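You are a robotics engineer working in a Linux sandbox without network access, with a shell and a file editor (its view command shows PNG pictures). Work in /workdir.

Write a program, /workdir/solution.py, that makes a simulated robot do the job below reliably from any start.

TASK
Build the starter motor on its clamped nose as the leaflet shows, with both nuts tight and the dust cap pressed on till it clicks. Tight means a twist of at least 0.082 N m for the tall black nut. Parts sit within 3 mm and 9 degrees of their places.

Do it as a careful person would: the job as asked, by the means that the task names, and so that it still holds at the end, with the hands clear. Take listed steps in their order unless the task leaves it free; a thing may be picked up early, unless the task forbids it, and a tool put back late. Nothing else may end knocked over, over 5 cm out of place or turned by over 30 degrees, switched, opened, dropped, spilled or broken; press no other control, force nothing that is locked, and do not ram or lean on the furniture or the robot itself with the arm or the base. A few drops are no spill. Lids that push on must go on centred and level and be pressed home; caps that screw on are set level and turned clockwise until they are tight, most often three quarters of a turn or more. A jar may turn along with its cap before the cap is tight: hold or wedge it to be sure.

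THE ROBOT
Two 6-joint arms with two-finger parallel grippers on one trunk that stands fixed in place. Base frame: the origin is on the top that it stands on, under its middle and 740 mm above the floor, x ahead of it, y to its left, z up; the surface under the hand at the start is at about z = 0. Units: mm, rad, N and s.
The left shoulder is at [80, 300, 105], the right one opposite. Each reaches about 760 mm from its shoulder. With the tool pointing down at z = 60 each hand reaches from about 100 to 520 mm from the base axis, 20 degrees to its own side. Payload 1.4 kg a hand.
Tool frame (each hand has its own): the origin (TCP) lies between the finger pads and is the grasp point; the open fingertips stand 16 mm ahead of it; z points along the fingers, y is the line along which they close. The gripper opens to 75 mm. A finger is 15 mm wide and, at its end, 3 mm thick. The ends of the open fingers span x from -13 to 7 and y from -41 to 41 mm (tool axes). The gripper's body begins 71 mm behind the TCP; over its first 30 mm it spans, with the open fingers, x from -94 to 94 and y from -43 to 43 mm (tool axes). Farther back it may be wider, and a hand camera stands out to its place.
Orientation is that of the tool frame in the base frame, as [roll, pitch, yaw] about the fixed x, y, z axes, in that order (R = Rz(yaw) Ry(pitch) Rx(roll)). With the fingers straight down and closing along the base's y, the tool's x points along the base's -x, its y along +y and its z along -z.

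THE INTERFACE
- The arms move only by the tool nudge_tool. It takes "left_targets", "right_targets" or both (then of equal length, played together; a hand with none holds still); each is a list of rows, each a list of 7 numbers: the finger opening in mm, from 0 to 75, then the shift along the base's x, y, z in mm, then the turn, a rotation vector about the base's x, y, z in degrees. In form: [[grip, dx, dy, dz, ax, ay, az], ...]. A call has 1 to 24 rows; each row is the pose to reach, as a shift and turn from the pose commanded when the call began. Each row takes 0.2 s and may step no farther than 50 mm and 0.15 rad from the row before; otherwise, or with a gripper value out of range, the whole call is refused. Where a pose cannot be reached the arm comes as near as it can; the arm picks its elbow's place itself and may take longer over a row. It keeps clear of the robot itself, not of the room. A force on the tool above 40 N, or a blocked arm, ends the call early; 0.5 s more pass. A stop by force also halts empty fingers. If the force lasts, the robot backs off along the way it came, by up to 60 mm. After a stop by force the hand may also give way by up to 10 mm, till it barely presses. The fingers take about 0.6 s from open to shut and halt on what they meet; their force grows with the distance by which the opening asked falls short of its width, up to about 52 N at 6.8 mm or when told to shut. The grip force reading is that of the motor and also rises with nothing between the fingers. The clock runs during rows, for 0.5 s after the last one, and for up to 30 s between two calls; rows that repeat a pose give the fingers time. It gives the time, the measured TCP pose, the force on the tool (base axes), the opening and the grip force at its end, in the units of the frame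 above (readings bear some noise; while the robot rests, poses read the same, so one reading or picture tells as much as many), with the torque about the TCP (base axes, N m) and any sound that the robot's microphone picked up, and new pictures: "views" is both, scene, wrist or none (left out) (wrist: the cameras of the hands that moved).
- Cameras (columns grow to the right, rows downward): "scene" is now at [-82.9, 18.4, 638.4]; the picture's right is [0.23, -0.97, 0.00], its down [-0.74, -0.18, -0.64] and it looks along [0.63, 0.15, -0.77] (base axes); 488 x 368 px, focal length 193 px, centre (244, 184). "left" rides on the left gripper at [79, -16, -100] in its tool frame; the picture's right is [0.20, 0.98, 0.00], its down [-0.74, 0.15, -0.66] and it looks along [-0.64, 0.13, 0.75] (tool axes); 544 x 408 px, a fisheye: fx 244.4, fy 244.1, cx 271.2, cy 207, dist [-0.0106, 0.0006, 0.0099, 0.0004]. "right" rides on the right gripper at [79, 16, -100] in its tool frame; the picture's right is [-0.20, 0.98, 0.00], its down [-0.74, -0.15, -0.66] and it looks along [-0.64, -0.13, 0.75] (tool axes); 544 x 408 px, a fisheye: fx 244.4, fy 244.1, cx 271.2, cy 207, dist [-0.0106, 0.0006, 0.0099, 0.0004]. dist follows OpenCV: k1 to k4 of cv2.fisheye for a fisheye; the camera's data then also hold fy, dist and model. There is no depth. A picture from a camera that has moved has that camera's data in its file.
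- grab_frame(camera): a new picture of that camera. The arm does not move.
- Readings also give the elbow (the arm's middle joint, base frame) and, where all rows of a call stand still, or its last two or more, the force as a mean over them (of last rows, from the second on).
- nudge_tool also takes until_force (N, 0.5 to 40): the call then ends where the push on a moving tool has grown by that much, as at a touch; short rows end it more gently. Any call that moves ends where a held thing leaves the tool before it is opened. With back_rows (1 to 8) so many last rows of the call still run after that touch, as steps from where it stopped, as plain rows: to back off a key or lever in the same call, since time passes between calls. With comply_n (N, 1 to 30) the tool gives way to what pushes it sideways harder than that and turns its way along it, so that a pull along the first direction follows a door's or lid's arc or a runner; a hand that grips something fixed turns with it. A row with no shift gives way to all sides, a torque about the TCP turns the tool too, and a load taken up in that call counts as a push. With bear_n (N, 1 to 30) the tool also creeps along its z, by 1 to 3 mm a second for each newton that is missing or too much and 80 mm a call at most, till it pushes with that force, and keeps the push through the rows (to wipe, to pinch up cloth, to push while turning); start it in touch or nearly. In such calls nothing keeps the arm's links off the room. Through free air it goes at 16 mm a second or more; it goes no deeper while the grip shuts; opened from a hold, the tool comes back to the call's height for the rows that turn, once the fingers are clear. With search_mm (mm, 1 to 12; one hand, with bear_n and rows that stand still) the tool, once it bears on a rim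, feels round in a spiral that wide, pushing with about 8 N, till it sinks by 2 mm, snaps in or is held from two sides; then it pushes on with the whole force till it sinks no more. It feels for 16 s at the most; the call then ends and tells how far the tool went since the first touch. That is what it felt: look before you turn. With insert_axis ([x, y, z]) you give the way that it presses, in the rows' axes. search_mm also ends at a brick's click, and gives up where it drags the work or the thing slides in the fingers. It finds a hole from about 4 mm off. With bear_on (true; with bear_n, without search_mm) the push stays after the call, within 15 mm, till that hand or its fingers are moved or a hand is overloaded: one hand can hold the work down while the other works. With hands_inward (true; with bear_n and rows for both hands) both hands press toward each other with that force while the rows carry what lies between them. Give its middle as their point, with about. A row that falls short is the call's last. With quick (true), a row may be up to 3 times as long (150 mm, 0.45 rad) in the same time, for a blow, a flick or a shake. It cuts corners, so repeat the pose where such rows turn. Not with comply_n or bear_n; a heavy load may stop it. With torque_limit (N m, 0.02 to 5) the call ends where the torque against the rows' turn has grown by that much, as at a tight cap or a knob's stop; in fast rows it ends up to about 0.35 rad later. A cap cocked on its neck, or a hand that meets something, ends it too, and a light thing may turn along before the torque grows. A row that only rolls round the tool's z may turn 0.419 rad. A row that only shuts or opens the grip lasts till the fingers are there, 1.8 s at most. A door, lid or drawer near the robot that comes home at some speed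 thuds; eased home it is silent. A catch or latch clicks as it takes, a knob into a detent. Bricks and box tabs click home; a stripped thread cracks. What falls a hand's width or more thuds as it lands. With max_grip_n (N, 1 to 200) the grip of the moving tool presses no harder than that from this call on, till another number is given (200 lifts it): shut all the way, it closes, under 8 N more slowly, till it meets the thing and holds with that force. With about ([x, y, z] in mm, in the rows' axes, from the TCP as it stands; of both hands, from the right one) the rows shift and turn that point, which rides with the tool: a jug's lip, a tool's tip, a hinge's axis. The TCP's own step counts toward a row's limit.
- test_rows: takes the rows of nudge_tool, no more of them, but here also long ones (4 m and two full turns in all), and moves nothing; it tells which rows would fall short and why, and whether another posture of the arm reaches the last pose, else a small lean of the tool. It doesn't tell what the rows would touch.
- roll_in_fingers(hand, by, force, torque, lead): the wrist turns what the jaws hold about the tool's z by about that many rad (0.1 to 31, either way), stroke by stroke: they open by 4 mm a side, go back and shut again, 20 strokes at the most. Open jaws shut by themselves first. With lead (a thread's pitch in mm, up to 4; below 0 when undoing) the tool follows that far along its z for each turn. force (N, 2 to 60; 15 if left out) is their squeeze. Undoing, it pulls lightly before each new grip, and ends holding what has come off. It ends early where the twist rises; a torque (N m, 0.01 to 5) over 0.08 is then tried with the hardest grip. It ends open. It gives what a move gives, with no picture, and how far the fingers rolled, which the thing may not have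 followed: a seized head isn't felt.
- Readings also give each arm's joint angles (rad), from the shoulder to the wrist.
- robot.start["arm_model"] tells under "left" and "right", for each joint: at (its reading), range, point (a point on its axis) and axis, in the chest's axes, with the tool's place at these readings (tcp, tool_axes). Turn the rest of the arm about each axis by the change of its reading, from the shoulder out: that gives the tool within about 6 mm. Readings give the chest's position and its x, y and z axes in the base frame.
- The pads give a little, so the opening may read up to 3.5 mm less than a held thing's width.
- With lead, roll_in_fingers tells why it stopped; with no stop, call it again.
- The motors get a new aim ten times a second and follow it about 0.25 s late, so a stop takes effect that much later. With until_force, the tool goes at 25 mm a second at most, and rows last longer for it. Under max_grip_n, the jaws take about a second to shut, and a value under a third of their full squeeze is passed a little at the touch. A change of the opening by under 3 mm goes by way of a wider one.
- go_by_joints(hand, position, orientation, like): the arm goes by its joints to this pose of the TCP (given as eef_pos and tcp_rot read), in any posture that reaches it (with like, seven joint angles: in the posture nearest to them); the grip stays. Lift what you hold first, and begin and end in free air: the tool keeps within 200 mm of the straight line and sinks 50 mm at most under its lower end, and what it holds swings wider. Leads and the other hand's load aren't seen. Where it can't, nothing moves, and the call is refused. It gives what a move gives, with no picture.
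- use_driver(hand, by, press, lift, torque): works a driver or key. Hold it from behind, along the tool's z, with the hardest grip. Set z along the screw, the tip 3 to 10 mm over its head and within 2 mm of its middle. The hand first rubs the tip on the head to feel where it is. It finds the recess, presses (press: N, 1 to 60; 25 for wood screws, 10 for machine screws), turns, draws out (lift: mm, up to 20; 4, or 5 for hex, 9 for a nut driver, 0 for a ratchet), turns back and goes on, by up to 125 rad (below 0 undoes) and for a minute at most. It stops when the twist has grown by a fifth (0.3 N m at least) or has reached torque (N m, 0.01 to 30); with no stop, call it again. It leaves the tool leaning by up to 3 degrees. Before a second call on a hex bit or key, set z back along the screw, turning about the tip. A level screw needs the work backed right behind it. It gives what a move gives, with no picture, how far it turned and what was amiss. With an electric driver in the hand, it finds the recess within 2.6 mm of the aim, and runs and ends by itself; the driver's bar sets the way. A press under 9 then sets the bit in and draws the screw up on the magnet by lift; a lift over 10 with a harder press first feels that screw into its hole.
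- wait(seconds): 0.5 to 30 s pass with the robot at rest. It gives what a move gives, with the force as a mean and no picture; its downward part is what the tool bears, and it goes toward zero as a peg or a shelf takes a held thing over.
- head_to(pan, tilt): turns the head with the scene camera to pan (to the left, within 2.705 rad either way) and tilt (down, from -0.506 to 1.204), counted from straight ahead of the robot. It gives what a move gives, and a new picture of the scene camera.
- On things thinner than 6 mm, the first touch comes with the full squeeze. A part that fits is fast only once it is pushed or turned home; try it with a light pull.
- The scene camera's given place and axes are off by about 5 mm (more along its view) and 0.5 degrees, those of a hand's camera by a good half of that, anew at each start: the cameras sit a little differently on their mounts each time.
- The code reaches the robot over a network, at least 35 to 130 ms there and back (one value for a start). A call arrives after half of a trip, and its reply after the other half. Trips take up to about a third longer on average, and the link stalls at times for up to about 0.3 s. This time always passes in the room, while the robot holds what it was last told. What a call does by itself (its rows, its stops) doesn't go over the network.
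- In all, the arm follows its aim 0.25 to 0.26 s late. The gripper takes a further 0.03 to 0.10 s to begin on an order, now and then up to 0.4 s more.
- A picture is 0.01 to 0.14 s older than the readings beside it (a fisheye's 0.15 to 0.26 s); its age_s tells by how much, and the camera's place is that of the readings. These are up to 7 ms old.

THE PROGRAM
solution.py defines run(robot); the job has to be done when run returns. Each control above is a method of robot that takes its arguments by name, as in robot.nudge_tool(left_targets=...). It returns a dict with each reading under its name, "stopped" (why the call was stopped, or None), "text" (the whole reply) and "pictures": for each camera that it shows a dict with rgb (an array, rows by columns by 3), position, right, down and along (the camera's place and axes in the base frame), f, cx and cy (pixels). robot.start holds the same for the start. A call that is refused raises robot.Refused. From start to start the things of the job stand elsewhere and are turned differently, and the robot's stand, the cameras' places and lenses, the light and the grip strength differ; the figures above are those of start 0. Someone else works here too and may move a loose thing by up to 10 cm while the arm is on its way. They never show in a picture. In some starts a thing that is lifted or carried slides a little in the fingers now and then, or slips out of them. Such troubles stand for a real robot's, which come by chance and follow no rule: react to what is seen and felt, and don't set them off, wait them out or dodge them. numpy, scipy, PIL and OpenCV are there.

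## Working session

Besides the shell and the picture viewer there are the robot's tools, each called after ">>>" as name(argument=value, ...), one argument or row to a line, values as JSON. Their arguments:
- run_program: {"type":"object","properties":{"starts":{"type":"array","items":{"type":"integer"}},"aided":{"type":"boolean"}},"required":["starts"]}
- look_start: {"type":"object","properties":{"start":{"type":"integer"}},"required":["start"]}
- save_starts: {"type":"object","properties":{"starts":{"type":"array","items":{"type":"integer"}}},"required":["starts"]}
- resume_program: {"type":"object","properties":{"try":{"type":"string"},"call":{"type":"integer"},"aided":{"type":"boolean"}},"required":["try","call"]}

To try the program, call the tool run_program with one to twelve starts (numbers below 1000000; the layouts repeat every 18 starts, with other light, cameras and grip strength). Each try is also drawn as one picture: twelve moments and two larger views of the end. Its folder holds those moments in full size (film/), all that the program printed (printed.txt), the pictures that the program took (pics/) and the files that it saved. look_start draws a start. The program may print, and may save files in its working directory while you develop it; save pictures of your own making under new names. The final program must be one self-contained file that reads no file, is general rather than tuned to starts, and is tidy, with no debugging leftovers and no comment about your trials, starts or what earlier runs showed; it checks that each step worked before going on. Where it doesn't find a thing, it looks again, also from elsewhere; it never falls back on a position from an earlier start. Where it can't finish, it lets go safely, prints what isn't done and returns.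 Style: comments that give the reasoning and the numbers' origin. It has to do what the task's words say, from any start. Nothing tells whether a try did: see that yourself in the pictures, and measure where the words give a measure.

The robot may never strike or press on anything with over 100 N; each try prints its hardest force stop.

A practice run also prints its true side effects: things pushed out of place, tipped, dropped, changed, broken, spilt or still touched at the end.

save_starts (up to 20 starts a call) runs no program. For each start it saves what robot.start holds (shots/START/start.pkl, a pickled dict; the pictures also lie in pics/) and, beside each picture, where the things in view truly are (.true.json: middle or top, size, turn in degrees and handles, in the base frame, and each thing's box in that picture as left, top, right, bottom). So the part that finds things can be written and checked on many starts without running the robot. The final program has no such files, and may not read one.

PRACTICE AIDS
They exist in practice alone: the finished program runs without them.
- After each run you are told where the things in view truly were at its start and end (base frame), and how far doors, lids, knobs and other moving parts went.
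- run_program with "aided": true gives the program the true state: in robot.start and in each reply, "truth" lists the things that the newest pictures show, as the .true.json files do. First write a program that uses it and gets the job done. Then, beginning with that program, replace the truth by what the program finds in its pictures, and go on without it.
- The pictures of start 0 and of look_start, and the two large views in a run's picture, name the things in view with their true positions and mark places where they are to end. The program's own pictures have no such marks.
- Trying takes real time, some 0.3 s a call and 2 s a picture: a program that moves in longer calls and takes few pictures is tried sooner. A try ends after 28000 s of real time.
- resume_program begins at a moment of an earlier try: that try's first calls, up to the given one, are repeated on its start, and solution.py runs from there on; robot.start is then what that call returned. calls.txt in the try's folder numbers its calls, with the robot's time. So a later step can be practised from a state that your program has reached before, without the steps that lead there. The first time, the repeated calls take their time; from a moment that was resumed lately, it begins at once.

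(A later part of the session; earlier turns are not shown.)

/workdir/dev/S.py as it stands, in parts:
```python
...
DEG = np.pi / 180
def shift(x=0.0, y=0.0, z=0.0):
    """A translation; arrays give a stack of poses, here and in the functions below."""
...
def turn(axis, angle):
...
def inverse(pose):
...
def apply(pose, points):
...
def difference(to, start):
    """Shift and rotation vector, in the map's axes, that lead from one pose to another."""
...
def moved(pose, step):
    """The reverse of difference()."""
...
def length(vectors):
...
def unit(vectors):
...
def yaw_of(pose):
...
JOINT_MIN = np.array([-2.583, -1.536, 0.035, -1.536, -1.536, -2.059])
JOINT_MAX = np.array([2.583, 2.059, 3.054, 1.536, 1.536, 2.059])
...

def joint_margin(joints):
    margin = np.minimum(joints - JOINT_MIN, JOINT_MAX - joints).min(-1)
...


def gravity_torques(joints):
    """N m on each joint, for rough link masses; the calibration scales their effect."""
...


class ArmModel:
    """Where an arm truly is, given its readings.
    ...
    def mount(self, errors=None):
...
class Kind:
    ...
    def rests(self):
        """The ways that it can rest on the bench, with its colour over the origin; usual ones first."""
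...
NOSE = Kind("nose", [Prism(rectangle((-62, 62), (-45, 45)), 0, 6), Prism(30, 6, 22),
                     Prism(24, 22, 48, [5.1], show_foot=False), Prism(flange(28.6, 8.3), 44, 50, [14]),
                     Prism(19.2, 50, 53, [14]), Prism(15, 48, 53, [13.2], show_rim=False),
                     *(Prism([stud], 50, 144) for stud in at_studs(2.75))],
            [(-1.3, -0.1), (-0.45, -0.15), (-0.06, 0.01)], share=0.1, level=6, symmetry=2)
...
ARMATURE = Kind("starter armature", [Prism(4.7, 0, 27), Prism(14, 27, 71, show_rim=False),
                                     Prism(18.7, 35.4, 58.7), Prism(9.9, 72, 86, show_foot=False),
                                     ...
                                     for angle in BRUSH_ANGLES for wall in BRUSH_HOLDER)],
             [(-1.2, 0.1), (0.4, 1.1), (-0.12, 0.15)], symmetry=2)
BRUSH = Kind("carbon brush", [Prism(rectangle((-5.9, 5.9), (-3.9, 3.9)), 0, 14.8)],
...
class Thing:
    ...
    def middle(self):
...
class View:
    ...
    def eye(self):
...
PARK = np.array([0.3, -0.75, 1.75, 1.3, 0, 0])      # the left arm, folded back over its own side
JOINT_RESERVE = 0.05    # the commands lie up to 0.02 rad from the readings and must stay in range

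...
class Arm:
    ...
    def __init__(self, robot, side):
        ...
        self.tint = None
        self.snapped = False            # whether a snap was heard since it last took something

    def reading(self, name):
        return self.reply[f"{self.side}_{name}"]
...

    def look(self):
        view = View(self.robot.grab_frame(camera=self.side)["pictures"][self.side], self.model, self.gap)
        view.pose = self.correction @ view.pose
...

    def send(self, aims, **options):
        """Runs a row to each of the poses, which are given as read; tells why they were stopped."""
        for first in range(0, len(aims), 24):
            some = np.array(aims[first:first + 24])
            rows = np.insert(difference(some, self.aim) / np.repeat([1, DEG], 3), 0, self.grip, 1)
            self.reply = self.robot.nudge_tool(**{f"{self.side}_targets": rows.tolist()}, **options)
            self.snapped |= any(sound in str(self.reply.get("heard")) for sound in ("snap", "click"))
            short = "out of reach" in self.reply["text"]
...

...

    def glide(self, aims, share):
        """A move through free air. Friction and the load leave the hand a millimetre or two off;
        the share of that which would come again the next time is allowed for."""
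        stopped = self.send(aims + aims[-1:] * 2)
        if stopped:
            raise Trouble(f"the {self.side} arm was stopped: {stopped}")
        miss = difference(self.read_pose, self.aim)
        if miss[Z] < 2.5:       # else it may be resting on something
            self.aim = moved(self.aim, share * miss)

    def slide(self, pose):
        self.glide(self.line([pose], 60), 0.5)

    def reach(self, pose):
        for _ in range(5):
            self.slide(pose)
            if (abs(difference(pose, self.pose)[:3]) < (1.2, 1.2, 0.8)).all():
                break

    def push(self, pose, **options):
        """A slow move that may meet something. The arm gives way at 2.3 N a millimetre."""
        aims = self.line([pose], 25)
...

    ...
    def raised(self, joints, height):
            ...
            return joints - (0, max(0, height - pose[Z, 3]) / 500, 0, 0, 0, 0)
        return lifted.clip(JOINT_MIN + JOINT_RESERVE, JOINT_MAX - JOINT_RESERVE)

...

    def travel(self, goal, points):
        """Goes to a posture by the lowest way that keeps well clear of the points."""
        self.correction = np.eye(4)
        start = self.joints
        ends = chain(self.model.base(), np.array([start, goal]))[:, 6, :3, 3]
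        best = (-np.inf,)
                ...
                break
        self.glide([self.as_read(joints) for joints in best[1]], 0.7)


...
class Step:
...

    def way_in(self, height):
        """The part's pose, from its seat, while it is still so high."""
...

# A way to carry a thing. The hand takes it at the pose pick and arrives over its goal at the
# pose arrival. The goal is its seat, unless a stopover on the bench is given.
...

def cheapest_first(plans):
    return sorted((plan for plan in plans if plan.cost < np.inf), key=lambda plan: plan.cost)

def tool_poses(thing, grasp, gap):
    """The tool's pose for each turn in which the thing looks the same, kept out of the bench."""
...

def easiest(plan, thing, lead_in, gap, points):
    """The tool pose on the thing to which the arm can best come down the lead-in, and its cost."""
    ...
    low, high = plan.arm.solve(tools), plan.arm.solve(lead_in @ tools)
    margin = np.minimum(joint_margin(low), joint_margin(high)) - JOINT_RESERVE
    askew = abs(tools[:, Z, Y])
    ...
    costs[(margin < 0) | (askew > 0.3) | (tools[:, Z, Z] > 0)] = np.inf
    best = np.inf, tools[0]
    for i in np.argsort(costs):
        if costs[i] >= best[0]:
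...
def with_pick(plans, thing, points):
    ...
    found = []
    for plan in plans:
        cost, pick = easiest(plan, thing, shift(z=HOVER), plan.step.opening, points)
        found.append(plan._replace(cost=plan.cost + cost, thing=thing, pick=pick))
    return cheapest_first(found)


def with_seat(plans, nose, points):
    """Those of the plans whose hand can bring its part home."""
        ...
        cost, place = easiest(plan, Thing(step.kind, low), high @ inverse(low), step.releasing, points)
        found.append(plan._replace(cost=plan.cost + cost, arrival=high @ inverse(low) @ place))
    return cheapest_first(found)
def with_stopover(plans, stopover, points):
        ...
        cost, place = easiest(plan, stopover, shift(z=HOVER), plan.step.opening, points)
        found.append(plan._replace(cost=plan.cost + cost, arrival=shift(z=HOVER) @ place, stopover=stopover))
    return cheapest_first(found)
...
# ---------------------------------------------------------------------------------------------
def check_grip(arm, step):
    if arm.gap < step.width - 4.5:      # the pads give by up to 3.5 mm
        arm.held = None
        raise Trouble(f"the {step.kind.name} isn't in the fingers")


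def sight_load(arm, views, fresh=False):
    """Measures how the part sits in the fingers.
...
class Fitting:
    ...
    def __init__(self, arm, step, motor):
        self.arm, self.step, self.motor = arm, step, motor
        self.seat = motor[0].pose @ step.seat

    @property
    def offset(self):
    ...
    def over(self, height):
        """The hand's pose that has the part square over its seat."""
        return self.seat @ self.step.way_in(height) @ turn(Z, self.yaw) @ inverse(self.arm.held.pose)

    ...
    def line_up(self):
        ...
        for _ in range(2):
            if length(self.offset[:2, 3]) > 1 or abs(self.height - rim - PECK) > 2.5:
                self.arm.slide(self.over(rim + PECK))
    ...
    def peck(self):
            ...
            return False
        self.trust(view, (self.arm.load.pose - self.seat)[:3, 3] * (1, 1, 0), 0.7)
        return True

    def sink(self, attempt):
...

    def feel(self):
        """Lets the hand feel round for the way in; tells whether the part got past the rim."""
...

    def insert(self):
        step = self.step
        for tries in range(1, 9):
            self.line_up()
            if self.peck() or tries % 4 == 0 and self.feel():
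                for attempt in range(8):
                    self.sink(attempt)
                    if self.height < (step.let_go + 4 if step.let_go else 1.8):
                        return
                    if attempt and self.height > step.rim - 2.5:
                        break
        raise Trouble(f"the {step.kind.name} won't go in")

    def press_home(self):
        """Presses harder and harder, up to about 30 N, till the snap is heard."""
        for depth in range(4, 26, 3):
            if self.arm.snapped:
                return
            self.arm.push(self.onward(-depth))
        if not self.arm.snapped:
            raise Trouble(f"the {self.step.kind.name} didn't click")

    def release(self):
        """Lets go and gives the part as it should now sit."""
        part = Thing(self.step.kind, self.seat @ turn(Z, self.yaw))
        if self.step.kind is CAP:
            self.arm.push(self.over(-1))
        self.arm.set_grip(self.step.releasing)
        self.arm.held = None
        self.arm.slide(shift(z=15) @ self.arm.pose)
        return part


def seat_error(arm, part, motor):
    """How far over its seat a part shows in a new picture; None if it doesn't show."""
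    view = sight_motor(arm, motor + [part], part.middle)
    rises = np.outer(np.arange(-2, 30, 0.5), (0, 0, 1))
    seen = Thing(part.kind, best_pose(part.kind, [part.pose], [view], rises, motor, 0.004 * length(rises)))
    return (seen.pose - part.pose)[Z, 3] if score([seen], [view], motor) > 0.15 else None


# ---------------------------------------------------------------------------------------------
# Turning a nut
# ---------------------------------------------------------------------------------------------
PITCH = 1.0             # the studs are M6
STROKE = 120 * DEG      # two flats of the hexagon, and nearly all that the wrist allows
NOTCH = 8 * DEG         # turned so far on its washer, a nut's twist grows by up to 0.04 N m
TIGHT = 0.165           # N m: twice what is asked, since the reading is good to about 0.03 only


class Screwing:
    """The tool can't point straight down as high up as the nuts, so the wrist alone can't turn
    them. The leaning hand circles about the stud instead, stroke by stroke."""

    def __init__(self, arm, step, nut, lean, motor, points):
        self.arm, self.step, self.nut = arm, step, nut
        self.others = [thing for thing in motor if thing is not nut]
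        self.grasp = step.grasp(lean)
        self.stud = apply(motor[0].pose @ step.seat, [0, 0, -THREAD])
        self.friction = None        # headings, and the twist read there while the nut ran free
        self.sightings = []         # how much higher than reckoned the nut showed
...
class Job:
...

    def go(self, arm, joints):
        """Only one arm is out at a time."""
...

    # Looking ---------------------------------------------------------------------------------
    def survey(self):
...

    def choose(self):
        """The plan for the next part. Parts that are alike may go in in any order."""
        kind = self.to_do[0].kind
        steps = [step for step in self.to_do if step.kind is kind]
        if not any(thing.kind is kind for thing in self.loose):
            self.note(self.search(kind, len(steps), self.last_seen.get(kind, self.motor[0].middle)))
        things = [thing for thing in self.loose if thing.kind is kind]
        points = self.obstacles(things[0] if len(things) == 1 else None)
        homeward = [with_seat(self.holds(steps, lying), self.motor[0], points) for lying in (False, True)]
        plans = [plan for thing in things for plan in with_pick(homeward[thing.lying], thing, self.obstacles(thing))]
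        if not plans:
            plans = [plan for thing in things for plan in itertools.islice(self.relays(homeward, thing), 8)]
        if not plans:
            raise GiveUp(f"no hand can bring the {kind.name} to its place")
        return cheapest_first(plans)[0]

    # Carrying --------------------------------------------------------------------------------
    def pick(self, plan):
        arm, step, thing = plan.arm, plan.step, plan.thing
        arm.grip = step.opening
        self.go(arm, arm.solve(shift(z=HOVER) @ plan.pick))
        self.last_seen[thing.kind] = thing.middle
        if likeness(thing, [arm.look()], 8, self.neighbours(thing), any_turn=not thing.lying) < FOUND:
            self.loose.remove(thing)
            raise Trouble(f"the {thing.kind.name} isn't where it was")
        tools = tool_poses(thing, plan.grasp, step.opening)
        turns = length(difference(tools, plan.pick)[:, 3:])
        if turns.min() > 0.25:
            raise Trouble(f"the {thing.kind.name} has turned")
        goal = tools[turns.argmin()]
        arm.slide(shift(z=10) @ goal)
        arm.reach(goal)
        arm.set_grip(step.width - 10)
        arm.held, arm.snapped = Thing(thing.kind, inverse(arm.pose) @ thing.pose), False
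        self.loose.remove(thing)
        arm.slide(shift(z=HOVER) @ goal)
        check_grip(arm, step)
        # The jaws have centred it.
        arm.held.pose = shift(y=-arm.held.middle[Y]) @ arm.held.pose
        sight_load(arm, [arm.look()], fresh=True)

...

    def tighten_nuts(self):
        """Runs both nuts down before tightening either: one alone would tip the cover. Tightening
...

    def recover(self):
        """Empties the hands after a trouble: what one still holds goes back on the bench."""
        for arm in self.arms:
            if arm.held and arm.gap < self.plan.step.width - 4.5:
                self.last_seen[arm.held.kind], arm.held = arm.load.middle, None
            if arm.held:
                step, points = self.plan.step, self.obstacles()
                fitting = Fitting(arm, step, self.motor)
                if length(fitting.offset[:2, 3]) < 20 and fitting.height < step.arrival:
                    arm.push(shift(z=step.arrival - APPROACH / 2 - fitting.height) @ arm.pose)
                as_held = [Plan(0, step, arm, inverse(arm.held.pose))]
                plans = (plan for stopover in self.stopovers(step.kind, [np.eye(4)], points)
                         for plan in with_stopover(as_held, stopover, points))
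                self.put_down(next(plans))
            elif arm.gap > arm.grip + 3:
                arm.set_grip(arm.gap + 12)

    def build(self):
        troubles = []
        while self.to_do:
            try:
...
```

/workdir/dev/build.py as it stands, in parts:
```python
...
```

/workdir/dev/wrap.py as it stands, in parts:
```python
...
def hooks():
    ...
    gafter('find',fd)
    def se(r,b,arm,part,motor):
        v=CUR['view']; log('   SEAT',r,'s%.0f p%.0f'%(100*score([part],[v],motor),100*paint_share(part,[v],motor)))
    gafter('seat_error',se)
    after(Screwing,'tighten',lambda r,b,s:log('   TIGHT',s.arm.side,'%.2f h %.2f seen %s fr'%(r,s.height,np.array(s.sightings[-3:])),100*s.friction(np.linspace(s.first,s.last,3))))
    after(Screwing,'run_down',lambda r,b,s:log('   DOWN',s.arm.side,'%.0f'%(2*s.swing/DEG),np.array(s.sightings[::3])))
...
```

```bash
cd /workdir/dev; cat ../runs/030*/log.txt | cut -c1-900; cat src/j_nut.py
```

```text
[56 0]    plan 0 right cost 2.2 lean 46 
[56 0] [ 0.15 -0.19  1.96  1.32  0.60 -1.35] [ 0.82  0.91  1.10  0.40 -0.36 -0.35] [ 0.82  0.89  1.02  0.50 -0.36 -0.35]
[57 0] 24 every row is in reach
[57 0] [[ 0.10 -0.18  1.82  1.44  0.60 -1.39]
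 [ 0.10 -0.13  1.54  1.55  0.60 -1.39]
 [ 0.18 -0.07  1.48  1.44  0.49 -1.28]
 [ 0.25 -0.01  1.42  1.33  0.39 -1.17]
 [ 0.33  0.06  1.36  1.22  0.28 -1.06]
 [ 0.40  0.12  1.30  1.11  0.17 -0.95]
 [ 0.47  0.18  1.25  1.00  0.07 -0.84]
 [ 0.55  0.24  1.19  0.89 -0.04 -0.73]
 [ 0.62  0.30  1.13  0.78 -0.15 -0.61]
 [ 0.70  0.36  1.07  0.67 -0.25 -0.50]
 [ 0.77  0.42  1.01  0.56 -0.36 -0.39]
 [ 0.77  0.54  1.01  0.57 -0.36 -0.39]]
[57 0] END cpu 2
# ---------------------------------------------------------------------------------------------
# Turning a nut
# ---------------------------------------------------------------------------------------------
PITCH = 1.0             # the studs are M6
STROKE = 120 * DEG      # two flats of the hexagon, and nearly all that the wrist allows
NOTCH = 8 * DEG         # turned so far on its washer, a nut's twist grows by up to 0.04 N m
TIGHT = 0.165           # N m: twice what is asked, since the reading is good to about 0.03 only


class Screwing:
    """The tool can't point straight down as high up as the nuts, so the wrist alone can't turn
    them. The leaning hand circles about the stud instead, stroke by stroke."""

    def __init__(self, arm, step, nut, lean, motor, points):
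        self.arm, self.step, self.nut = arm, step, nut
        self.others = [thing for thing in motor if thing is not nut]
        self.grasp = step.grasp(lean)
        self.stud = apply(motor[0].pose @ step.seat, [0, 0, -THREAD])
        self.friction = None        # headings, and the twist read there while the nut ran free
        self.sightings = []         # how much higher than reckoned the nut showed
        away = self.stud - arm.model.base()[:3, 3]
        self.heading = np.arctan2(away[Y], away[X])
        swings = np.linspace(-STROKE / 2, STROKE / 2, 25)
        joints = arm.solve(self.hand(self.heading + swings, 10))
        usable = joint_margin(joints) > JOINT_RESERVE
        usable[usable] = arm.clearance(joints[usable], points, step.opening) > 0
        self.swing = abs(swings[~usable]).min(initial=STROKE / 2 + 5 * DEG) - 5 * DEG
        self.first, self.last = self.heading + self.swing, self.heading - self.swing

    @property
    def height(self):
        return self.nut.pose[Z, 3] - self.stud[Z]

    def hand(self, heading, rise=0.0):
        return shift(*self.stud) @ shift(z=max(0, self.height) + rise) @ turn(Z, heading) @ self.grasp

    def circle(self, end, rise):
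        headings = np.linspace(self.heading, end, 2 + int(abs(end - self.heading) / 0.13))
        aims = self.arm.line(self.hand(headings, rise), 200, 0.7)
        stopped = self.arm.send(aims + aims[-1:])
        if stopped:
            raise Trouble(f"a stroke was stopped: {stopped}")
        self.heading = end

    def sight(self):
        """Corrects the nut's reckoned height where three pictures running say that it lags."""
        view = sight_motor(self.arm, self.others, self.stud)
        rises = np.outer(np.arange(-1, THREAD + 3, 0.25) - self.height, (0, 0, 1))
        self.sightings.append((best_pose(NUT, [self.nut.pose], [view], rises, self.others) - self.nut.pose)[Z, 3])
        if len(self.sightings) > 2 and min(self.sightings[-3:]) > 1:
            self.nut.pose = shift(z=min(self.sightings[-3:]) - 0.5) @ self.nut.pose
            self.sightings = []

    def take_hold(self):
        """Grips the nut by its flats, as far counter-clockwise as the hand gets."""
        self.circle(self.first + 0.02 - (self.first + 0.02 - yaw_of(self.nut.pose)) % (60 * DEG), 0)
        self.sight()
        if length(difference(self.hand(self.heading), self.arm.pose)[:3]) > 1.5:
            self.arm.slide(self.hand(self.heading))
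        self.arm.set_grip(self.step.width - 10)
        if self.arm.gap < self.step.width - 4.5:
            raise Trouble("the fingers missed a nut")
        if self.arm.gap > self.step.width:      # they are on its corners
            self.nut.pose = self.nut.pose @ turn(Z, 25 * DEG)
            self.arm.set_grip(self.step.opening)
            return False
        return True

    def turn_to(self, heading):
        """Turns it with a light push, so that the thread takes; gives the twist that is read."""
        angle = heading - self.heading
        self.circle(heading, -2 if self.height > 3 else -1)
        self.nut.pose = self.nut.pose @ turn(Z, angle) @ shift(z=PITCH * angle / (2 * np.pi))
        return self.twist()

    def twist(self):
        lever = (self.arm.pose[:3, 3] - self.stud) / 1000
        return self.arm.reading("wrist_torque")[Z] + np.cross(lever, self.arm.reading("wrist_force"))[Z]

    def notches(self):
        return np.linspace(self.heading, self.last, 2 + int((self.heading - self.last) / NOTCH - 0.1))[1:]

    def run_down(self):
        """Turns the nut till it is just short of its washer."""
        for _ in range(int(3 * THREAD / PITCH * np.pi / self.swing)):
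            if self.height < 0.6:
                return
            if self.take_hold():
                self.turn_to(self.last)
                self.arm.set_grip(self.step.opening)
        raise Trouble("a nut doesn't take its thread")

    def learn_friction(self):
        """The joints' friction shows as a twist too. A stroke with open fingers tells how much."""
        self.circle(self.first, 0)
        headings, twists = self.notches(), []
        for heading in headings:
            self.circle(heading, 0)
            twists.append(self.twist())
        self.friction = np.polynomial.Polynomial.fit(headings[1:], twists[1:], 2)

    def steady_twist(self):
        twists = [self.twist()]
        for _ in range(4):
            self.arm.send([self.arm.aim])
            twists.append(self.twist())
        return np.mean(twists) - self.friction(self.heading)

    def tighten(self):
        """Turns it notch by notch till it is tight, and gives the twist. The nut prises the jaws
        apart before it slips between them, which takes well over TIGHT unless the grip is weak."""
        if self.friction is None:
            self.learn_friction()
        for _ in range(10):
            if self.take_hold():
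                gap = self.arm.gap
                for heading in self.notches():
                    if self.turn_to(heading) - self.friction(heading) > TIGHT - 0.05 or self.arm.gap > gap + 0.6:
                        twist = self.steady_twist()
                        if twist > TIGHT or self.arm.gap > gap + 0.6:
                            break
                else:
                    twist = 0
                self.arm.set_grip(self.step.opening)
                if twist > 0.75 * TIGHT:
                    return twist
        raise Trouble("a nut doesn't get tight")
```

```bash
cd /workdir/dev; export OMP_NUM_THREADS=1; cat > e1.py <<'E'
from ed import *
# joint margins on read joints
between('def joint_margin(joints):','def gravity_torques','')
sub('''    def look(self):
        view = View(''','''    def limits(self):
        """The joints' usable range. It is their readings that are limited."""
        offsets = self.model.errors[ArmModel.OFFSET]
        return JOINT_MIN + offsets + JOINT_RESERVE, JOINT_MAX + offsets - JOINT_RESERVE

    def margin(self, joints):
        low, high = self.limits()
        return np.nan_to_num(np.minimum(joints - low, high - joints).min(-1), nan=-1.0)

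    def look(self):
        view = View(''')
sub("lifted.clip(JOINT_MIN + JOINT_RESERVE, JOINT_MAX - JOINT_RESERVE)","lifted.clip(*self.limits())")
sub("np.minimum(joint_margin(low), joint_margin(high)) - JOINT_RESERVE","np.minimum(plan.arm.margin(low), plan.arm.margin(high))")
sub("joint_margin(joints) > JOINT_RESERVE","arm.margin(joints) > 0")
sub("JOINT_RESERVE = 0.05 ","JOINT_RESERVE = 0.04 ")
sub('''    def send(self, aims, **options):
        """Runs a row to each of the poses, which are given as read; tells why they were stopped."""
        for first in range(0, len(aims), 24):
            some = np.array(aims[first:first + 24])
            rows = np.insert(difference(some, self.aim) / np.repeat([1, DEG], 3), 0, self.grip, 1)
            self.reply = self.robot.nudge_tool(**{f"{self.side}_targets": rows.tolist()}, **options)
''','''    def targets(self, aims):
        """A row to each of the poses, which are given as read."""
        rows = np.insert(difference(np.array(aims), self.aim) / np.repeat([1, DEG], 3), 0, self.grip, 1)
        return {f"{self.side}_targets": rows.tolist()}

    def send(self, aims, **options):
        """Runs the rows; tells why they were stopped, if they were."""
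        for first in range(0, len(aims), 24):
            some = aims[first:first + 24]
            self.reply = self.robot.nudge_tool(**self.targets(some), **options)
''')
between('    def glide(self, aims, share):','    def push(self','''    def glide(self, aims, share):
        """A move through free air. Friction and the load leave the hand some millimetres off;
        the share of that which would come again the next time is allowed for."""
        stopped = self.send(aims + aims[-1:] * 2)
        if stopped:
            raise Trouble(f"the {self.side} arm was stopped: {stopped}")
        self.aim = moved(self.aim, share * difference(self.read_pose, self.aim))

    def slide(self, pose):
        aims = self.line([pose], 60)
        self.glide(aims, 0.5)
        if self.read_pose[Z, 3] > aims[-1][Z, 3] + 2.5:     # it may have come to rest on something
            self.aim = shift(z=1) @ aims[-1]

    def reach(self, pose):
        for _ in range(5):
            self.slide(pose)
            if (abs(difference(pose, self.pose)[:3]) < (1.2, 1.2, 0.8)).all():
                break

''')
sub('''    def travel(self, goal, points):
        """Goes to a posture by the lowest way that keeps well clear of the points."""
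        self.correction = np.eye(4)
        start = self.joints
''','''    def route(self, goal, points):
        """Rows to a posture by the lowest way that keeps well clear of the points."""
        start = self.joints
''')
sub('''        self.glide([self.as_read(joints) for joints in best[1]], 0.7)
''','''        return [self.as_read(joints) for joints in best[1]]

    def travel(self, goal, points):
        self.correction = np.eye(4)
        self.glide(self.route(goal, points), 0.7)

    def may_go(self, high, low):
        """Whether the robot, which keeps clear of itself, lets the hand come down this way with
        some room to either side."""
        self.correction = np.eye(4)
        postures = [*np.linspace(self.joints, self.solve(high), 8)[1:], *self.solve(shift(*disc(5, 5).T) @ low)]
        aims = [self.as_read(joints) for joints in postures if self.margin(joints) > -0.01]
        return "fall short" not in self.robot.test_rows(**self.targets(aims))["text"]
''')
sub('''        self.snapped = False            # whether a snap was heard since it last took something
''','''        self.snapped = False            # whether a snap was heard since it last took something
        self.barred = []                # tool poses that bring the robot too near itself
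''')
E
python e1.py; python build.py; cat t.py | head -40; cat t_find.py; ls ../tmp/*.pkl | tr '\n' ' '; cat surv.py | head -30
```

```text
from dv import *
import os
class R: pass
def job_for(s):
    M,V,tr=pickle.load(open(f'../tmp/S{s}.pkl','rb'))
    r=R(); r.start=pickle.load(open(f'../runs/006_start{s}/log.pkl','rb'))[0]; J=Job(r)
    for a in J.arms: a.model=M[a.side]
    K,P=pickle.load(open(f'../tmp/K{s}.pkl','rb'))
    if not isinstance(P,tuple): P=clutter(V,[Thing(BY[n],p) for n,p in K]); pickle.dump((K,P),open(f'../tmp/K{s}.pkl','wb'))
    K=[Thing(BY[n],p) for n,p in K]
    J.motor=K[:1]; J.clutter,J.bare=P; ks=[st.kind for st in STEPS]; J.loose=[t for t in K if t.kind in ks]; J.racks=[t for t in K[1:] if t.kind not in ks]
    return J
def nos(*a): raise GiveUp()
Job.search=nos
if __name__=='__main__':
  for s in map(int,sys.argv[1:]):
    J=job_for(s); o=[]; t0=time.time()
    while J.to_do:
        try: p=J.choose()
        except GiveUp:
            st=J.to_do.pop(0); o.append(st.kind.name.split()[-1][:3]+':XX%s'%[t.middle[:2].round().tolist() for t in J.loose if t.kind is st.kind]); J.motor.append(Thing(st.kind,J.motor[0].pose@st.seat)); continue
        J.loose.remove(p.thing); relay=bool(p.stopover)
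        if relay or p.cost>2.2: o.append(p.step.kind.name.split()[-1][:3]+':%s%.1f/%.0f'%(p.arm.side[0],p.cost,180-tilt_of(p.arrival)/DEG)+'R'*int(relay))
        if relay: J.loose.append(p.stopover)
        else: J.to_do.remove(p.step); J.motor.append(Thing(p.step.kind,J.motor[0].pose@p.step.seat))
    J.motor.pop(); print(s,round(time.time()-t0),*o,[[round(2*Screwing(a,st,n,32,J.motor,J.obstacles(n)).swing/DEG) for a in J.arms] for st in STEPS[14:16] for n in J.motor[-2:] if length((J.motor[0].pose@st.seat-n.pose)[:2,3])<1])
from dv import *
ORDER=[(HOLDER,1),(CAN,1),(ARMATURE,1),(GASKET,1),(PLATE,1),(COVER,1),(CAP,1),(RED_WASHER,1),(SMALL_BEARING,1),(BRUSH,4),(NUT,2),(LARGE_BEARING,1),(WASHER,2)]
LK=S.likeness; rec=[]
def lk(t,*a,**k):
    s=LK(t,*a,**k); rec.append((s,t)); return s
S.likeness=lk
for s in map(int,sys.argv[1:]):
    M,V,tr=pickle.load(open(f'../tmp/S{s}.pkl','rb')); A,T=pickle.load(open(f'../tmp/G{s}.pkl','rb')); t0=time.time(); rec.clear()
    known=find(NOSE,1,V,[])
    for k,n in ORDER: known+=find(k,n,V,known,known[0].middle,560)
    T=[(t['name'],apply(A,t['centre'])) for t in tr]+[('nose',T[-1][1][:3,3])]
    true=lambda t:any(n==t.kind.name and length((c-t.middle)[:2])<4 for n,c in T)
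    t1=time.time(); P=clutter(V,known)
    print(s,len(known),round(t1-t0),round(time.time()-t1),len(P),*[k.name.split()[0][:3]+'%d/%d'%(100*min([c for c,t in rec if t.kind is k and t in known],default=0),100*max([c for c,t in rec if t.kind is k and not true(t)],default=0)) for k in [NOSE]+[k for k,_ in ORDER]],[(t.kind.name,t.middle.round(),tilt_of(t.pose).round(1)) for t in known if not true(t) or tilt_of(t.pose)>.1])
    im=np.zeros((432,720,3),np.uint8)
    for Q,c in ((P,(1,1,1)),(np.vstack([t.skin for t in known]),(0,1,0))):
        for p in Q[np.argsort(Q[:,2])]: cv2.circle(im,tuple(((MAP_HIGH-p[:2])/2).astype(int)[::-1].tolist()),1,(np.array(c)*min(255,50+2*p[2])).tolist(),-1)
    cv2.imwrite(f'../tmp/m{s}.png',im)
../tmp/C0.pkl ../tmp/C11.pkl ../tmp/C3.pkl ../tmp/C7.pkl ../tmp/G0.pkl ../tmp/G1.pkl ../tmp/G10.pkl ../tmp/G11.pkl ../tmp/G2.pkl ../tmp/G3.pkl ../tmp/G4.pkl ../tmp/G5.pkl ../tmp/G6.pkl ../tmp/G7.pkl ../tmp/G8.pkl ../tmp/G9.pkl ../tmp/K0.pkl ../tmp/K1.pkl ../tmp/K10.pkl ../tmp/K11.pkl ../tmp/K2.pkl ../tmp/K3.pkl ../tmp/K4.pkl ../tmp/K5.pkl ../tmp/K6.pkl ../tmp/K7.pkl ../tmp/K8.pkl ../tmp/K9.pkl ../tmp/S0.pkl ../tmp/S1.pkl ../tmp/S10.pkl ../tmp/S11.pkl ../tmp/S2.pkl ../tmp/S3.pkl ../tmp/S4.pkl ../tmp/S5.pkl ../tmp/S6.pkl ../tmp/S7.pkl ../tmp/S8.pkl ../tmp/S9.pkl ../tmp/W0.pkl ../tmp/W11.pkl ../tmp/W3.pkl ../tmp/W7.pkl ../tmp/off.pkl import build; open('S.py','w').write(build.source())
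from S import *
import S, pickle, time, sys
np.set_printoptions(suppress=True,linewidth=200,precision=2)
def read_pose(r,side):
    T=shift(*r[side+'_eef_pos']); T[:3,:3]=Rotation.from_euler('xyz',r[side+'_tcp_rot']).as_matrix(); return T
def load(s,run='006'):
    L=pickle.load(open(f'../runs/{run}_start{s}/log.pkl','rb')); st=L[0]
    M={x:ArmModel(x,inverse(read_pose(st,x))@camera_pose(st['pictures'][x])) for x in('left','right')}
    V=[View(st['pictures'][x],M[x],75) for x in M]+[View(r['pictures'][r['side']],M[r['side']],75) for r in L[1:-1]]
    tr={(t['name'],*t['centre']):t for r in L for t in r.get('truth',[])}
    for m in M.values():
        m.tint=bench_tint([v for v in V if v.model is m])
    for v in V: v.find_bench(v.model.tint)
    return M,V,list(tr.values())
def stats(V,cell=1.5,search=4):
    pairs,rays=match_textures(V,cell,search); poses=np.array([v.pose for v in V])[pairs]
    s=np.einsum("nkij,nkj->nki", poses[..., :3, :3], rays); s*=-poses[...,2,3:]/s[...,2:]; g=poses[...,:2,3]+s[...,:2]; e=length(g[:,0]-g[:,1])
    return len(e),np.median(e).round(2),(e<1).mean().round(2),np.bincount(pairs[e<1].ravel(),minlength=len(V))
if __name__=='__main__':
    for s in map(int,sys.argv[1:]):
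        t=time.time(); M,V,tr=load(s); t1=time.time()
        calibrate(V,[(3,60,5),(3,24,3),(1.5,9,1),(1.5,4,.6)]); t2=time.time()
        print(s,round(t1-t,1),round(t2-t1,1),*stats(V))
        for m in M.values(): print('   ',m.errors[:6]*1000,m.errors[6:9],m.errors[9:11]*1000,m.errors[12:15],m.errors[15:18]*1000,length(m.doubt)[12:15])
        pickle.dump((M,V,tr),open(f'../tmp/S{s}.pkl','wb'))
```

```bash
cd /workdir/dev; export OMP_NUM_THREADS=1; cat > e1.py <<'E'
from ed import *
# ---- planning
between('# A way to carry a thing.','def cheapest_first','''# A way to carry a thing. The hand, open by gap, takes it at the pose pick, and later comes down
# from the pose arrival to the pose place. That is at its seat, unless a stopover is given.
Plan = namedtuple("Plan", "cost step arm grasp thing gap pick arrival place stopover", defaults=[None] * 6)


''')
between('def tool_poses(','def easiest','''def finger_height(tools, gap):
    """The height of the fingers' lowest corner."""
    return tools[..., Z, 3] + 16 * tools[..., Z, Z] - abs(tools[..., Z, :2]) @ (6, gap / 2)


def tool_poses(thing, grasp, gap):
    """The tool's pose for each turn in which the thing looks the same, kept out of the bench."""
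    count = thing.kind.symmetry or 24
    tools = thing.pose @ turn(Z, np.arange(count) * 2 * np.pi / count) @ grasp
    return shift(z=np.maximum(0, -finger_height(tools, gap))) @ tools


''')
sub('''    best = np.inf, tools[0]
''','''    for barred in plan.arm.barred:
        costs[length(difference(tools, barred) / np.repeat([10, 0.1], 3)) < 1] = np.inf
    best = np.inf, tools[0]
''')
sub('''    for plan in plans:
        cost, pick = easiest(plan, thing, shift(z=HOVER), plan.step.opening, points)
        found.append(plan._replace(cost=plan.cost + cost, thing=thing, pick=pick))
''','''    for plan in plans:
        for toll, gap in ((0, plan.step.opening), (2, plan.step.releasing + 1)):
            cost, pick = easiest(plan, thing, shift(z=HOVER), gap, points)
            if cost < np.inf:
                found.append(plan._replace(cost=plan.cost + cost + toll, thing=thing, gap=gap, pick=pick))
                break
''')
sub("arrival=high @ inverse(low) @ place))","arrival=high @ inverse(low) @ place, place=place))")
sub('''        found.append(plan._replace(cost=plan.cost + cost, arrival=shift(z=HOVER) @ place, stopover=stopover))''',
'''        found.append(plan._replace(cost=plan.cost + cost, arrival=shift(z=HOVER) @ place, place=place,
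                                   stopover=stopover))''')
# ---- fitting
between('def check_grip','def sight_load','''def check_grip(arm, step):
    if not step.fits(arm.gap):
        raise Trouble(f"the {step.kind.name} has left the fingers")


''')
sub('''    def way_in(self, height):''','''    def fits(self, gap):
        """Whether fingers that are open so far hold the part; their pads give by up to 3.5 mm."""
        return -4.5 < gap - self.width < 2

    def way_in(self, height):''')
sub('''        if self.arm.gap < self.step.width - 4.5:
            raise Trouble("the fingers missed a nut")''','''        if not self.step.fits(self.arm.gap):
            raise Trouble("the fingers missed a nut")''')
sub('''        self.seat = motor[0].pose @ step.seat
''','''        self.seat = motor[0].pose @ step.seat
        self.aside = np.zeros(3)        # how far beside the seat the next try aims
''')
sub('''    @property
    def yaw(self):''','''    @property
    def stray(self):
        """How far beside its seat the part is."""
        return (self.arm.load.pose - self.seat)[:3, 3] * (1, 1, 0)

    @property
    def yaw(self):''')
sub('''        return self.seat @ self.step.way_in(height) @ turn(Z, self.yaw) @ inverse(self.arm.held.pose)''',
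'''        part = self.seat @ self.step.way_in(height) @ turn(Z, self.yaw)
        return shift(*self.aside) @ part @ inverse(self.arm.held.pose)''')
sub("if length(self.offset[:2, 3]) > 1 or","if length(self.stray - self.aside) > 1 or")
sub('''        self.trust(view, (self.arm.load.pose - self.seat)[:3, 3] * (1, 1, 0), 0.7)
        return True
''','''        if length(self.stray) > 4:
            return False
        self.trust(view, self.stray, 0.7)
        return True
''')
between('    def feel(self):','    def press_home','''    def insert(self):
        """Tries till the part is home. The hand tends to drift alike in each try, which the next
        allows for; and the tries vary along the line of sight, where the camera errs most."""
        step, drift = self.step, np.zeros(3)
        home = step.let_go + 4 if step.let_go or step.kind is CAP else 1.8
        for ahead in (0, 0, -1, 1, 0, -2, 2, -1, 1):
            self.aside = ahead * unit(self.arm.pose[:3, X] * (-1, -1, 0)) - drift
            self.line_up()
            if not self.peck():
                drift = (0.4 * drift + 0.6 * (self.stray - self.aside)).clip(-1.5, 1.5)
                continue
            for attempt in range(6):
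                self.sink(attempt)
                if self.height < home and length(self.stray) < 3.5:
                    return
                if attempt and self.height > step.rim - 2.5 or length(self.stray) > 5:
                    break
        raise Trouble(f"the {step.kind.name} won't go in")

''')
between('    def release(self):',None,'''    def release(self):
        """Lets go and gives the part as it should now sit."""
        part = Thing(self.step.kind, self.seat @ turn(Z, self.yaw))
        if self.step.kind is CAP:
            self.arm.push(self.onward(-1))
        self.arm.set_grip(self.step.releasing)
        self.arm.held = None
        self.arm.slide(shift(z=15) @ self.arm.pose)
        return part

    def lookouts(self, part):
        """Poses from which the camera looks down on the part by 35 degrees or more."""
        here = self.arm.pose
        sight = (here @ self.arm.model.mount())[:3, 3] - part.middle
        rise = 0.7 * length(sight[:2]) - sight[Z]
        poses = [shift(z=max(rise, 20)) @ here] * bool(rise > 10) + [here]
        poses += list(shift(*np.outer([40, -40], here[:3, Y]).T) @ shift(z=max(rise, 170 - here[Z, 3])) @ here)
        return [pose for pose in poses if pose is here or self.arm.margin(self.arm.solve(pose)) > 0]

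    def inspect(self, part):
        """Gives the part itself if it shows in its seat; else where it has caught, if anywhere.

        What was let go over its seat may hang a little: the next part will push it down."""
        kind, rim = part.kind, self.step.rim
        shifts = np.vstack([np.outer(np.arange(-1, rim + 2, 0.5), (0, 0, 1)), disc(1, 0.5),
                            disc(10, 0.7) + (0, 0, rim - 2), disc(10, 0.7) + (0, 0, rim)])
        for pose in self.lookouts(part):
            if length(difference(pose, self.arm.pose)) > 3:
                self.arm.slide(shift(z=max(0, (pose - self.arm.pose)[Z, 3])) @ self.arm.pose, pose)
            view = sight_motor(self.arm, self.motor + [part], part.middle)
            seen = Thing(kind, best_pose(kind, [part.pose], [view], shifts, self.motor, 0.08 * (length(shifts) > 2.5)))
            shows = score([seen], [view], self.motor) > FOUND
            if shows and (seen.pose - part.pose)[Z, 3] < max(2.9, self.step.let_go):
                return part
        return seen if shows else None


''')
sub('''    def slide(self, pose):
        aims = self.line([pose], 60)''','''    def slide(self, *poses):
        aims = self.line(poses, 60)''')
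sub("[(-1.2, 0.1), (0.4, 1.1), (-0.12, 0.15)], symmetry=2)","[(-1.2, 0.1), (0.4, 1.1), (-0.12, 0.15)], share=0.5, symmetry=2)")
# ---- job
between('    def go(self, arm, joints):','    # Looking','''    def make_room(self, arm):
        """Only one arm is out at a time."""
        for other in self.arms:
            if other is not arm:
                self.park(other)

    def go(self, arm, joints):
        self.make_room(arm)
        arm.travel(joints, self.obstacles())

''')
sub('''    def choose(self):
        """The plan for the next part.''','''    def best_plan(self):
        """The plan for the next part.''')
between('    # Carrying ---','    def tighten_nuts','''    def choose(self):
        """The best plan that the robot will carry out."""
        while True:
            plan = self.best_plan()
            self.make_room(plan.arm)
            barred = [low for high, low in ((shift(z=HOVER) @ plan.pick, plan.pick), (plan.arrival, plan.place))
                      if not plan.arm.may_go(high, low)]
            if not barred:
                return plan
            plan.arm.barred += barred

    # Carrying --------------------------------------------------------------------------------
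    def aim_at(self, plan):
        """Looks at the thing from close by and gives the pose in which to take it."""
        arm, thing = plan.arm, plan.thing
        arm.grip = plan.gap
        self.go(arm, arm.solve(shift(z=HOVER) @ plan.pick))
        self.last_seen[thing.kind] = thing.middle
        if likeness(thing, [arm.look()], 8, self.neighbours(thing), any_turn=not thing.lying) < FOUND:
            self.loose.remove(thing)
            raise Trouble(f"the {thing.kind.name} isn't where it was")
        tools = tool_poses(thing, plan.grasp, plan.gap)
        turns = length(difference(tools, plan.pick)[:, 3:])
        if turns.min() > 0.25:
            raise Trouble(f"the {thing.kind.name} has turned")
        return tools[turns.argmin()]

    def pick(self, plan):
        arm, step, thing = plan.arm, plan.step, plan.thing
        goal = self.aim_at(plan)
        arm.slide(shift(z=10) @ goal)
        arm.reach(goal)
        if finger_height(goal, plan.gap) < 1:       # for so thin a part they must touch the bench
            arm.push(shift(z=-3) @ goal)
        arm.set_grip(step.width - 10)
        if not step.fits(arm.gap):
            arm.set_grip(plan.gap)
            arm.slide(shift(z=HOVER) @ goal)
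            raise Trouble(f"the fingers missed the {thing.kind.name}")
        arm.held, arm.snapped = Thing(thing.kind, inverse(arm.pose) @ thing.pose), False
        self.loose.remove(thing)
        on_motor = length((plan.arrival - goal)[:2, 3]) < 30
        arm.slide(shift(z=max(HOVER, on_motor * (plan.arrival - goal)[Z, 3])) @ goal)
        check_grip(arm, step)
        # The jaws have centred it.
        arm.held.pose = shift(y=-arm.held.middle[Y]) @ arm.held.pose
        sight_load(arm, [arm.look()], fresh=True)

    def put_down(self, plan):
        arm, rest = plan.arm, plan.stopover
        self.go(arm, arm.solve(plan.arrival))
        check_grip(arm, plan.step)
        sight_load(arm, [arm.look()])
        tools = tool_poses(rest, inverse(arm.held.pose), plan.step.opening)
        goal = tools[length(difference(tools, arm.pose)[:, 3:]).argmin()]
        arm.slide(shift(z=6) @ goal)
        arm.push(shift(z=-1) @ goal)
        arm.set_grip(plan.step.opening)
        self.loose.append(rest)
        arm.held = None
        arm.slide(shift(z=HOVER) @ goal)

    def put_in(self, plan):
        arm, step = plan.arm, plan.step
        self.go(arm, arm.solve(plan.arrival))
        fitting = Fitting(arm, step, self.motor)
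        fitting.insert()
        if step.kind is CAP:
            fitting.press_home()
        part = fitting.release()
        seen = fitting.inspect(part)
        if seen is not part:
            self.loose += [seen] if seen else []
            self.last_seen[step.kind] = part.middle
            raise Trouble(f"the {step.kind.name} doesn't show in its seat")
        self.motor.append(part)
        self.to_do.remove(step)

''')
between('    def recover(self):','    def build(self)','''    def recover(self):
        """Empties the hands after a trouble. What one still holds goes on a free spot of the
        bench, or else back where it came from."""
        for arm in self.arms:
            if arm.held and not self.plan.step.fits(arm.gap):
                self.last_seen[arm.held.kind], arm.held = arm.load.middle, None
            if arm.held:
                step, points = self.plan.step, self.obstacles()
                fitting = Fitting(arm, step, self.motor)
                if length(fitting.stray) < 20 and fitting.height < step.arrival:
                    arm.push(shift(z=step.arrival - APPROACH / 2 - fitting.height) @ arm.pose)
                as_held = [Plan(0, step, arm, inverse(arm.held.pose))]
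                plans = (plan for stopover in self.stopovers(step.kind, [np.eye(4)], points)
                         for plan in with_stopover(as_held, stopover, points))
                self.put_down(next(plans, self.plan._replace(arrival=shift(z=HOVER) @ self.plan.pick,
                                                             stopover=self.plan.thing)))
            elif arm.gap > arm.grip + 3:
                arm.set_grip(arm.gap + 12)

''')
# wrapper
sub('''    def se(r,b,arm,part,motor):
        v=CUR['view']; log('   SEAT',r,'s%.0f p%.0f'%(100*score([part],[v],motor),100*paint_share(part,[v],motor)))
    gafter('seat_error',se)
''','''    def se(r,b,f,part):
        v=CUR['view']; log('   SEAT','ok' if r is part else r and (r.pose-part.pose)[:3,3],'s%.0f'%(100*score([part],[v],f.motor)))
    after(Fitting,'inspect',se)
    after(Arm,'may_go',lambda r,b,arm,h,l:r or log('   BARRED',arm.side,l[:3,3]))
    def probe(arm,tag):
        p=JOB.plan
        if OPT.get('probe') and p and not arm.held and p.thing in JOB.loose:
            t=Thing(p.thing.kind,p.thing.pose); s=settle(t,[arm.look()],4); H=turn(Z,yaw_of(arm.pose)+np.pi)[:3,:3]
            log('   probe',tag,((t.pose-p.thing.pose)[:3,3]@H)[:2],'s%.0f'%(100*s),'hand',(arm.pose-p.thing.pose)[:3,3]@H,'tip %.1f'%finger_height(arm.pose,arm.gap))
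    after(Arm,'set_grip',lambda r,b,arm,o:probe(arm,'shut'),lambda arm,o:probe(arm,'open'))
''')
E
python e1.py; python build.py; python t.py 1 8; python build.py wrap.py views=1 probe=1 stop=5
```

```text
Traceback (most recent call last):
  File "/workdir/dev/t.py", line 19, in <module>
    try: p=J.choose()
           ~~~~~~~~^^
  File "/workdir/dev/S.py", line 1759, in choose
    self.make_room(plan.arm)
    ~~~~~~~~~~~~~~^^^^^^^^^^
  File "/workdir/dev/S.py", line 1654, in make_room
    self.park(other)
    ~~~~~~~~~^^^^^^^
  File "/workdir/dev/S.py", line 1648, in park
    arm.travel(PARK * arm.mirror, self.obstacles())
    ~~~~~~~~~~^^^^^^^^^^^^^^^^^^^^^^^^^^^^^^^^^^^^^
  File "/workdir/dev/S.py", line 1118, in travel
    self.glide(self.route(goal, points), 0.7)
    ~~~~~~~~~~^^^^^^^^^^^^^^^^^^^^^^^^^^^^^^^
  File "/workdir/dev/S.py", line 1028, in glide
    stopped = self.send(aims + aims[-1:] * 2)
  File "/workdir/dev/S.py", line 1001, in send
    self.reply = self.robot.nudge_tool(**self.targets(some), **options)
                 ^^^^^^^^^^^^^^^^^^^^^
AttributeError: 'R' object has no attribute 'nudge_tool'
```

```bash
cd /workdir/dev; export OMP_NUM_THREADS=1; sed -i 's/J.choose()/J.best_plan()/' t.py; python - <<'E'
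s=open('t_find.py').read()
s=s.replace("known+=find(k,n,V,known,known[0].middle,560)","known+=find(k,n,V,known)")
s=s[:s.index("    im=np.zeros")].replace("P=clutter(V,known)","P=[]").replace("round(time.time()-t1),len(P),","")
s=s.replace("LK=S.likeness","ORDER=ORDER[:1]+sorted(ORDER[1:],key=lambda o:-o[0].size)\nLK=S.likeness")
open('t_find.py','w').write(s)
E
(python t_find.py 0 1 2 3 4 5 > ../tmp/f1.txt 2>&1 &) ; sleep 2; python t_find.py 6 7 8 9 10 11 > ../tmp/f2.txt 2>&1; sleep 5; cat ../tmp/f1.txt ../tmp/f2.txt
```

```text
0 19 17 nos52/0 arm70/0 sta42/0 all56/0 bro67/0 gre63/0 bla64/0 ora76/0 lar45/0 sma35/0 car36/0 red45/0 tal41/0 ste70/6 []
1 19 16 nos50/0 arm69/69 sta41/0 all59/0 bro58/0 gre60/0 bla53/0 ora73/0 lar46/0 sma47/0 car45/0 red46/0 tal39/0 ste65/0 [('armature holder', array([277., 180.,  16.]), np.float64(0.0))]
2 19 22 nos53/0 arm67/0 sta44/0 all56/0 bro57/0 gre63/0 bla67/0 ora71/0 lar47/0 sma37/0 car40/0 red47/0 tal42/0 ste63/16 []
3 19 17 nos52/0 arm70/0 sta42/0 all59/0 bro64/0 gre63/0 bla63/0 ora74/0 lar42/0 sma34/6 car47/0 red42/0 tal42/0 ste66/0 []
4 19 16 nos48/0 arm66/0 sta44/0 all46/0 bro61/0 gre66/0 bla66/0 ora72/0 lar42/0 sma37/0 car46/0 red44/0 tal43/0 ste71/0 []
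5 19 16 nos49/0 arm69/0 sta40/0 all49/0 bro66/0 gre63/0 bla65/0 ora70/0 lar55/0 sma37/0 car39/0 red45/0 tal41/0 ste63/6 []
6 19 17 nos48/0 arm64/64 sta46/0 all51/0 bro58/0 gre62/0 bla67/0 ora69/0 lar45/0 sma40/0 car43/0 red43/0 tal38/0 ste63/13 [('armature holder', array([377., 179.,  16.]), np.float64(0.0))]
7 19 18 nos51/0 arm69/0 sta41/0 all49/0 bro56/0 gre63/0 bla61/0 ora72/0 lar44/0 sma24/5 car46/0 red51/0 tal38/0 ste68/0 []
8 19 35 nos50/0 arm67/0 sta42/0 all49/0 bro61/0 gre55/0 bla23/23 ora72/0 lar42/0 sma36/0 car44/0 red42/0 tal38/0 ste60/0 [('black magnet can', array([123., 528.,  25.]), np.float64(0.0))]
9 18 20 nos46/0 arm62/62 sta0/1 all61/0 bro57/0 gre62/0 bla65/0 ora71/0 lar35/0 sma35/0 car45/0 red40/0 tal46/0 ste70/0 [('armature holder', array([371., 185.,  16.]), np.float64(0.0))]
10 19 14 nos48/0 arm68/0 sta43/0 all56/0 bro67/0 gre59/0 bla56/0 ora72/0 lar40/0 sma33/1 car41/0 red37/0 tal40/0 ste67/0 []
11 19 14 nos51/0 arm65/65 sta48/0 all58/0 bro62/0 gre62/0 bla67/0 ora76/0 lar42/0 sma44/0 car39/0 red48/0 tal41/0 ste64/0 [('armature holder', array([377., 188.,  16.]), np.float64(0.0))]
```

```bash
cd /workdir/dev; export OMP_NUM_THREADS=1; rm -f ../tmp/a.png; cat > t5.py <<'E'
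from dv import *
s=9; M,V,tr=pickle.load(open(f'../tmp/S{s}.pkl','rb')); A,T=pickle.load(open(f'../tmp/G{s}.pkl','rb'))
ts=[t for t in tr if t['name']=='starter armature']; print(len(ts),ts[0],ts[-1]['centre']); c=apply(A,ts[0]['centre']); print(c)
V.sort(key=lambda v:length(v.eye-c)); vs=[v for v in V if v.sees(c[None])[0]][:8]
cv2.imwrite('/workdir/tmp/a.png',grid([crop(v,c,80,300,text=str(v.eye.round())) for v in vs],4))
E
python t5.py
```

```text
1 {'name': 'starter armature', 'centre': [408.0, 39.0, 19.0], 'size': [37.0, 37.0, 107.0], 'yaw': -49.0, 'tilt': 90, 'foot_top_z': [0.0, 37.0]} [408.0, 39.0, 19.0]
[401.05  39.64  19.  ]
```

View /workdir/tmp/a.png

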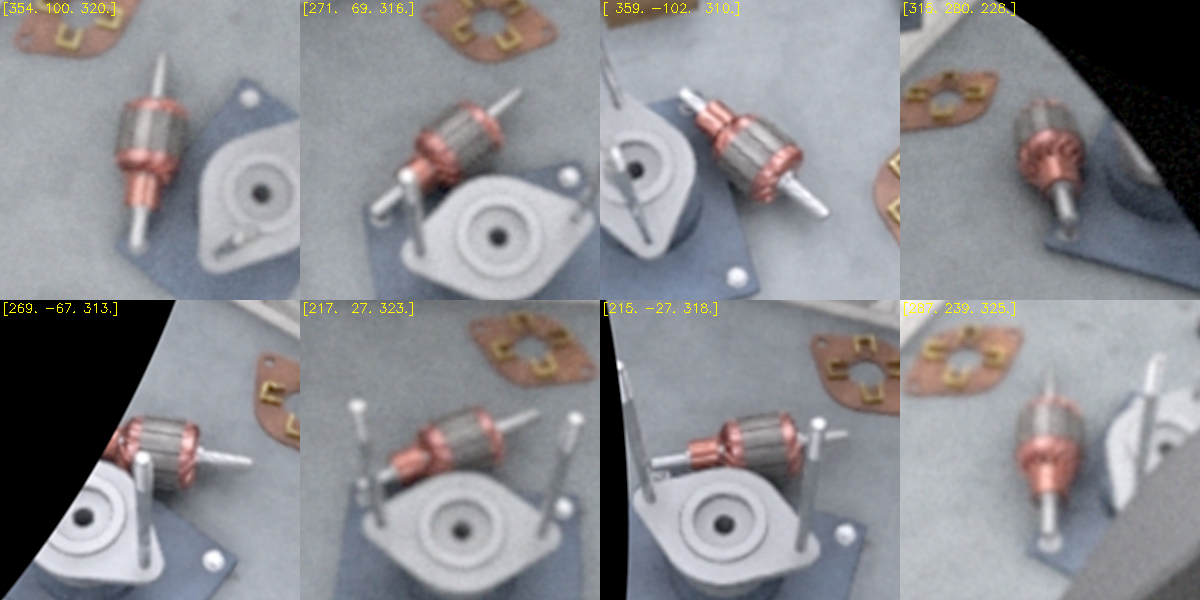

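```bash
cd /workdir/dev; export OMP_NUM_THREADS=1; rm -f ../tmp/a.png; cat > t5.py <<'E'
from dv import *
s=9; M,V,tr=pickle.load(open(f'../tmp/S{s}.pkl','rb')); K,P=pickle.load(open(f'../tmp/K{s}.pkl','rb')); nose=Thing(NOSE,K[0][1]); c=np.array([401,39.6,18.7])
V.sort(key=lambda v:length(v.eye-c)); vs=[v for v in V if v.sees(c[None])[0]][:4]
r=ARMATURE.rests()[-1]; best=[]
for yaw in np.arange(0,360,10):
    t=Thing(ARMATURE,shift(*c)@turn(Z,yaw*DEG)@turn(Y,np.pi/2)@shift(z=-53.5)); best.append((settle(t,vs,4,[nose]),yaw,t))
sc,yaw,t=max(best,key=lambda b:b[0]); print(sc,yaw,t.middle,apply(t.pose,ARMATURE.mark),paint_share(t,vs,[nose]),nose.middle)
print(colour_spots(ARMATURE,V,18.7,True)[:6],[support(p,[nose]) for p in colour_spots(ARMATURE,V,18.7,True)[:6]])
v,L,m=dbg('027_start21',236)
ims=[crop(v,L.middle,45,600,[L])[:,150:450],crop(v,L.middle,45,600)[:,150:450],crop(vs[0],c,60,600,[t])[:,150:450],crop(vs[2],c,70,600,[t])[:,150:450]]
cv2.imwrite('/workdir/tmp/a.png',grid(ims,4))
E
python t5.py
```

```text
0.23919800749591316 120 [400.58  39.    18.7 ] [394.63  49.99  18.7 ] 0.5160599571734475 [341.61  30.47  72.  ]
[[ 393.   51.]
 [ 405. -153.]
 [ 765. -717.]
 [ 585.   39.]] [0, 0, 0, 0]
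```

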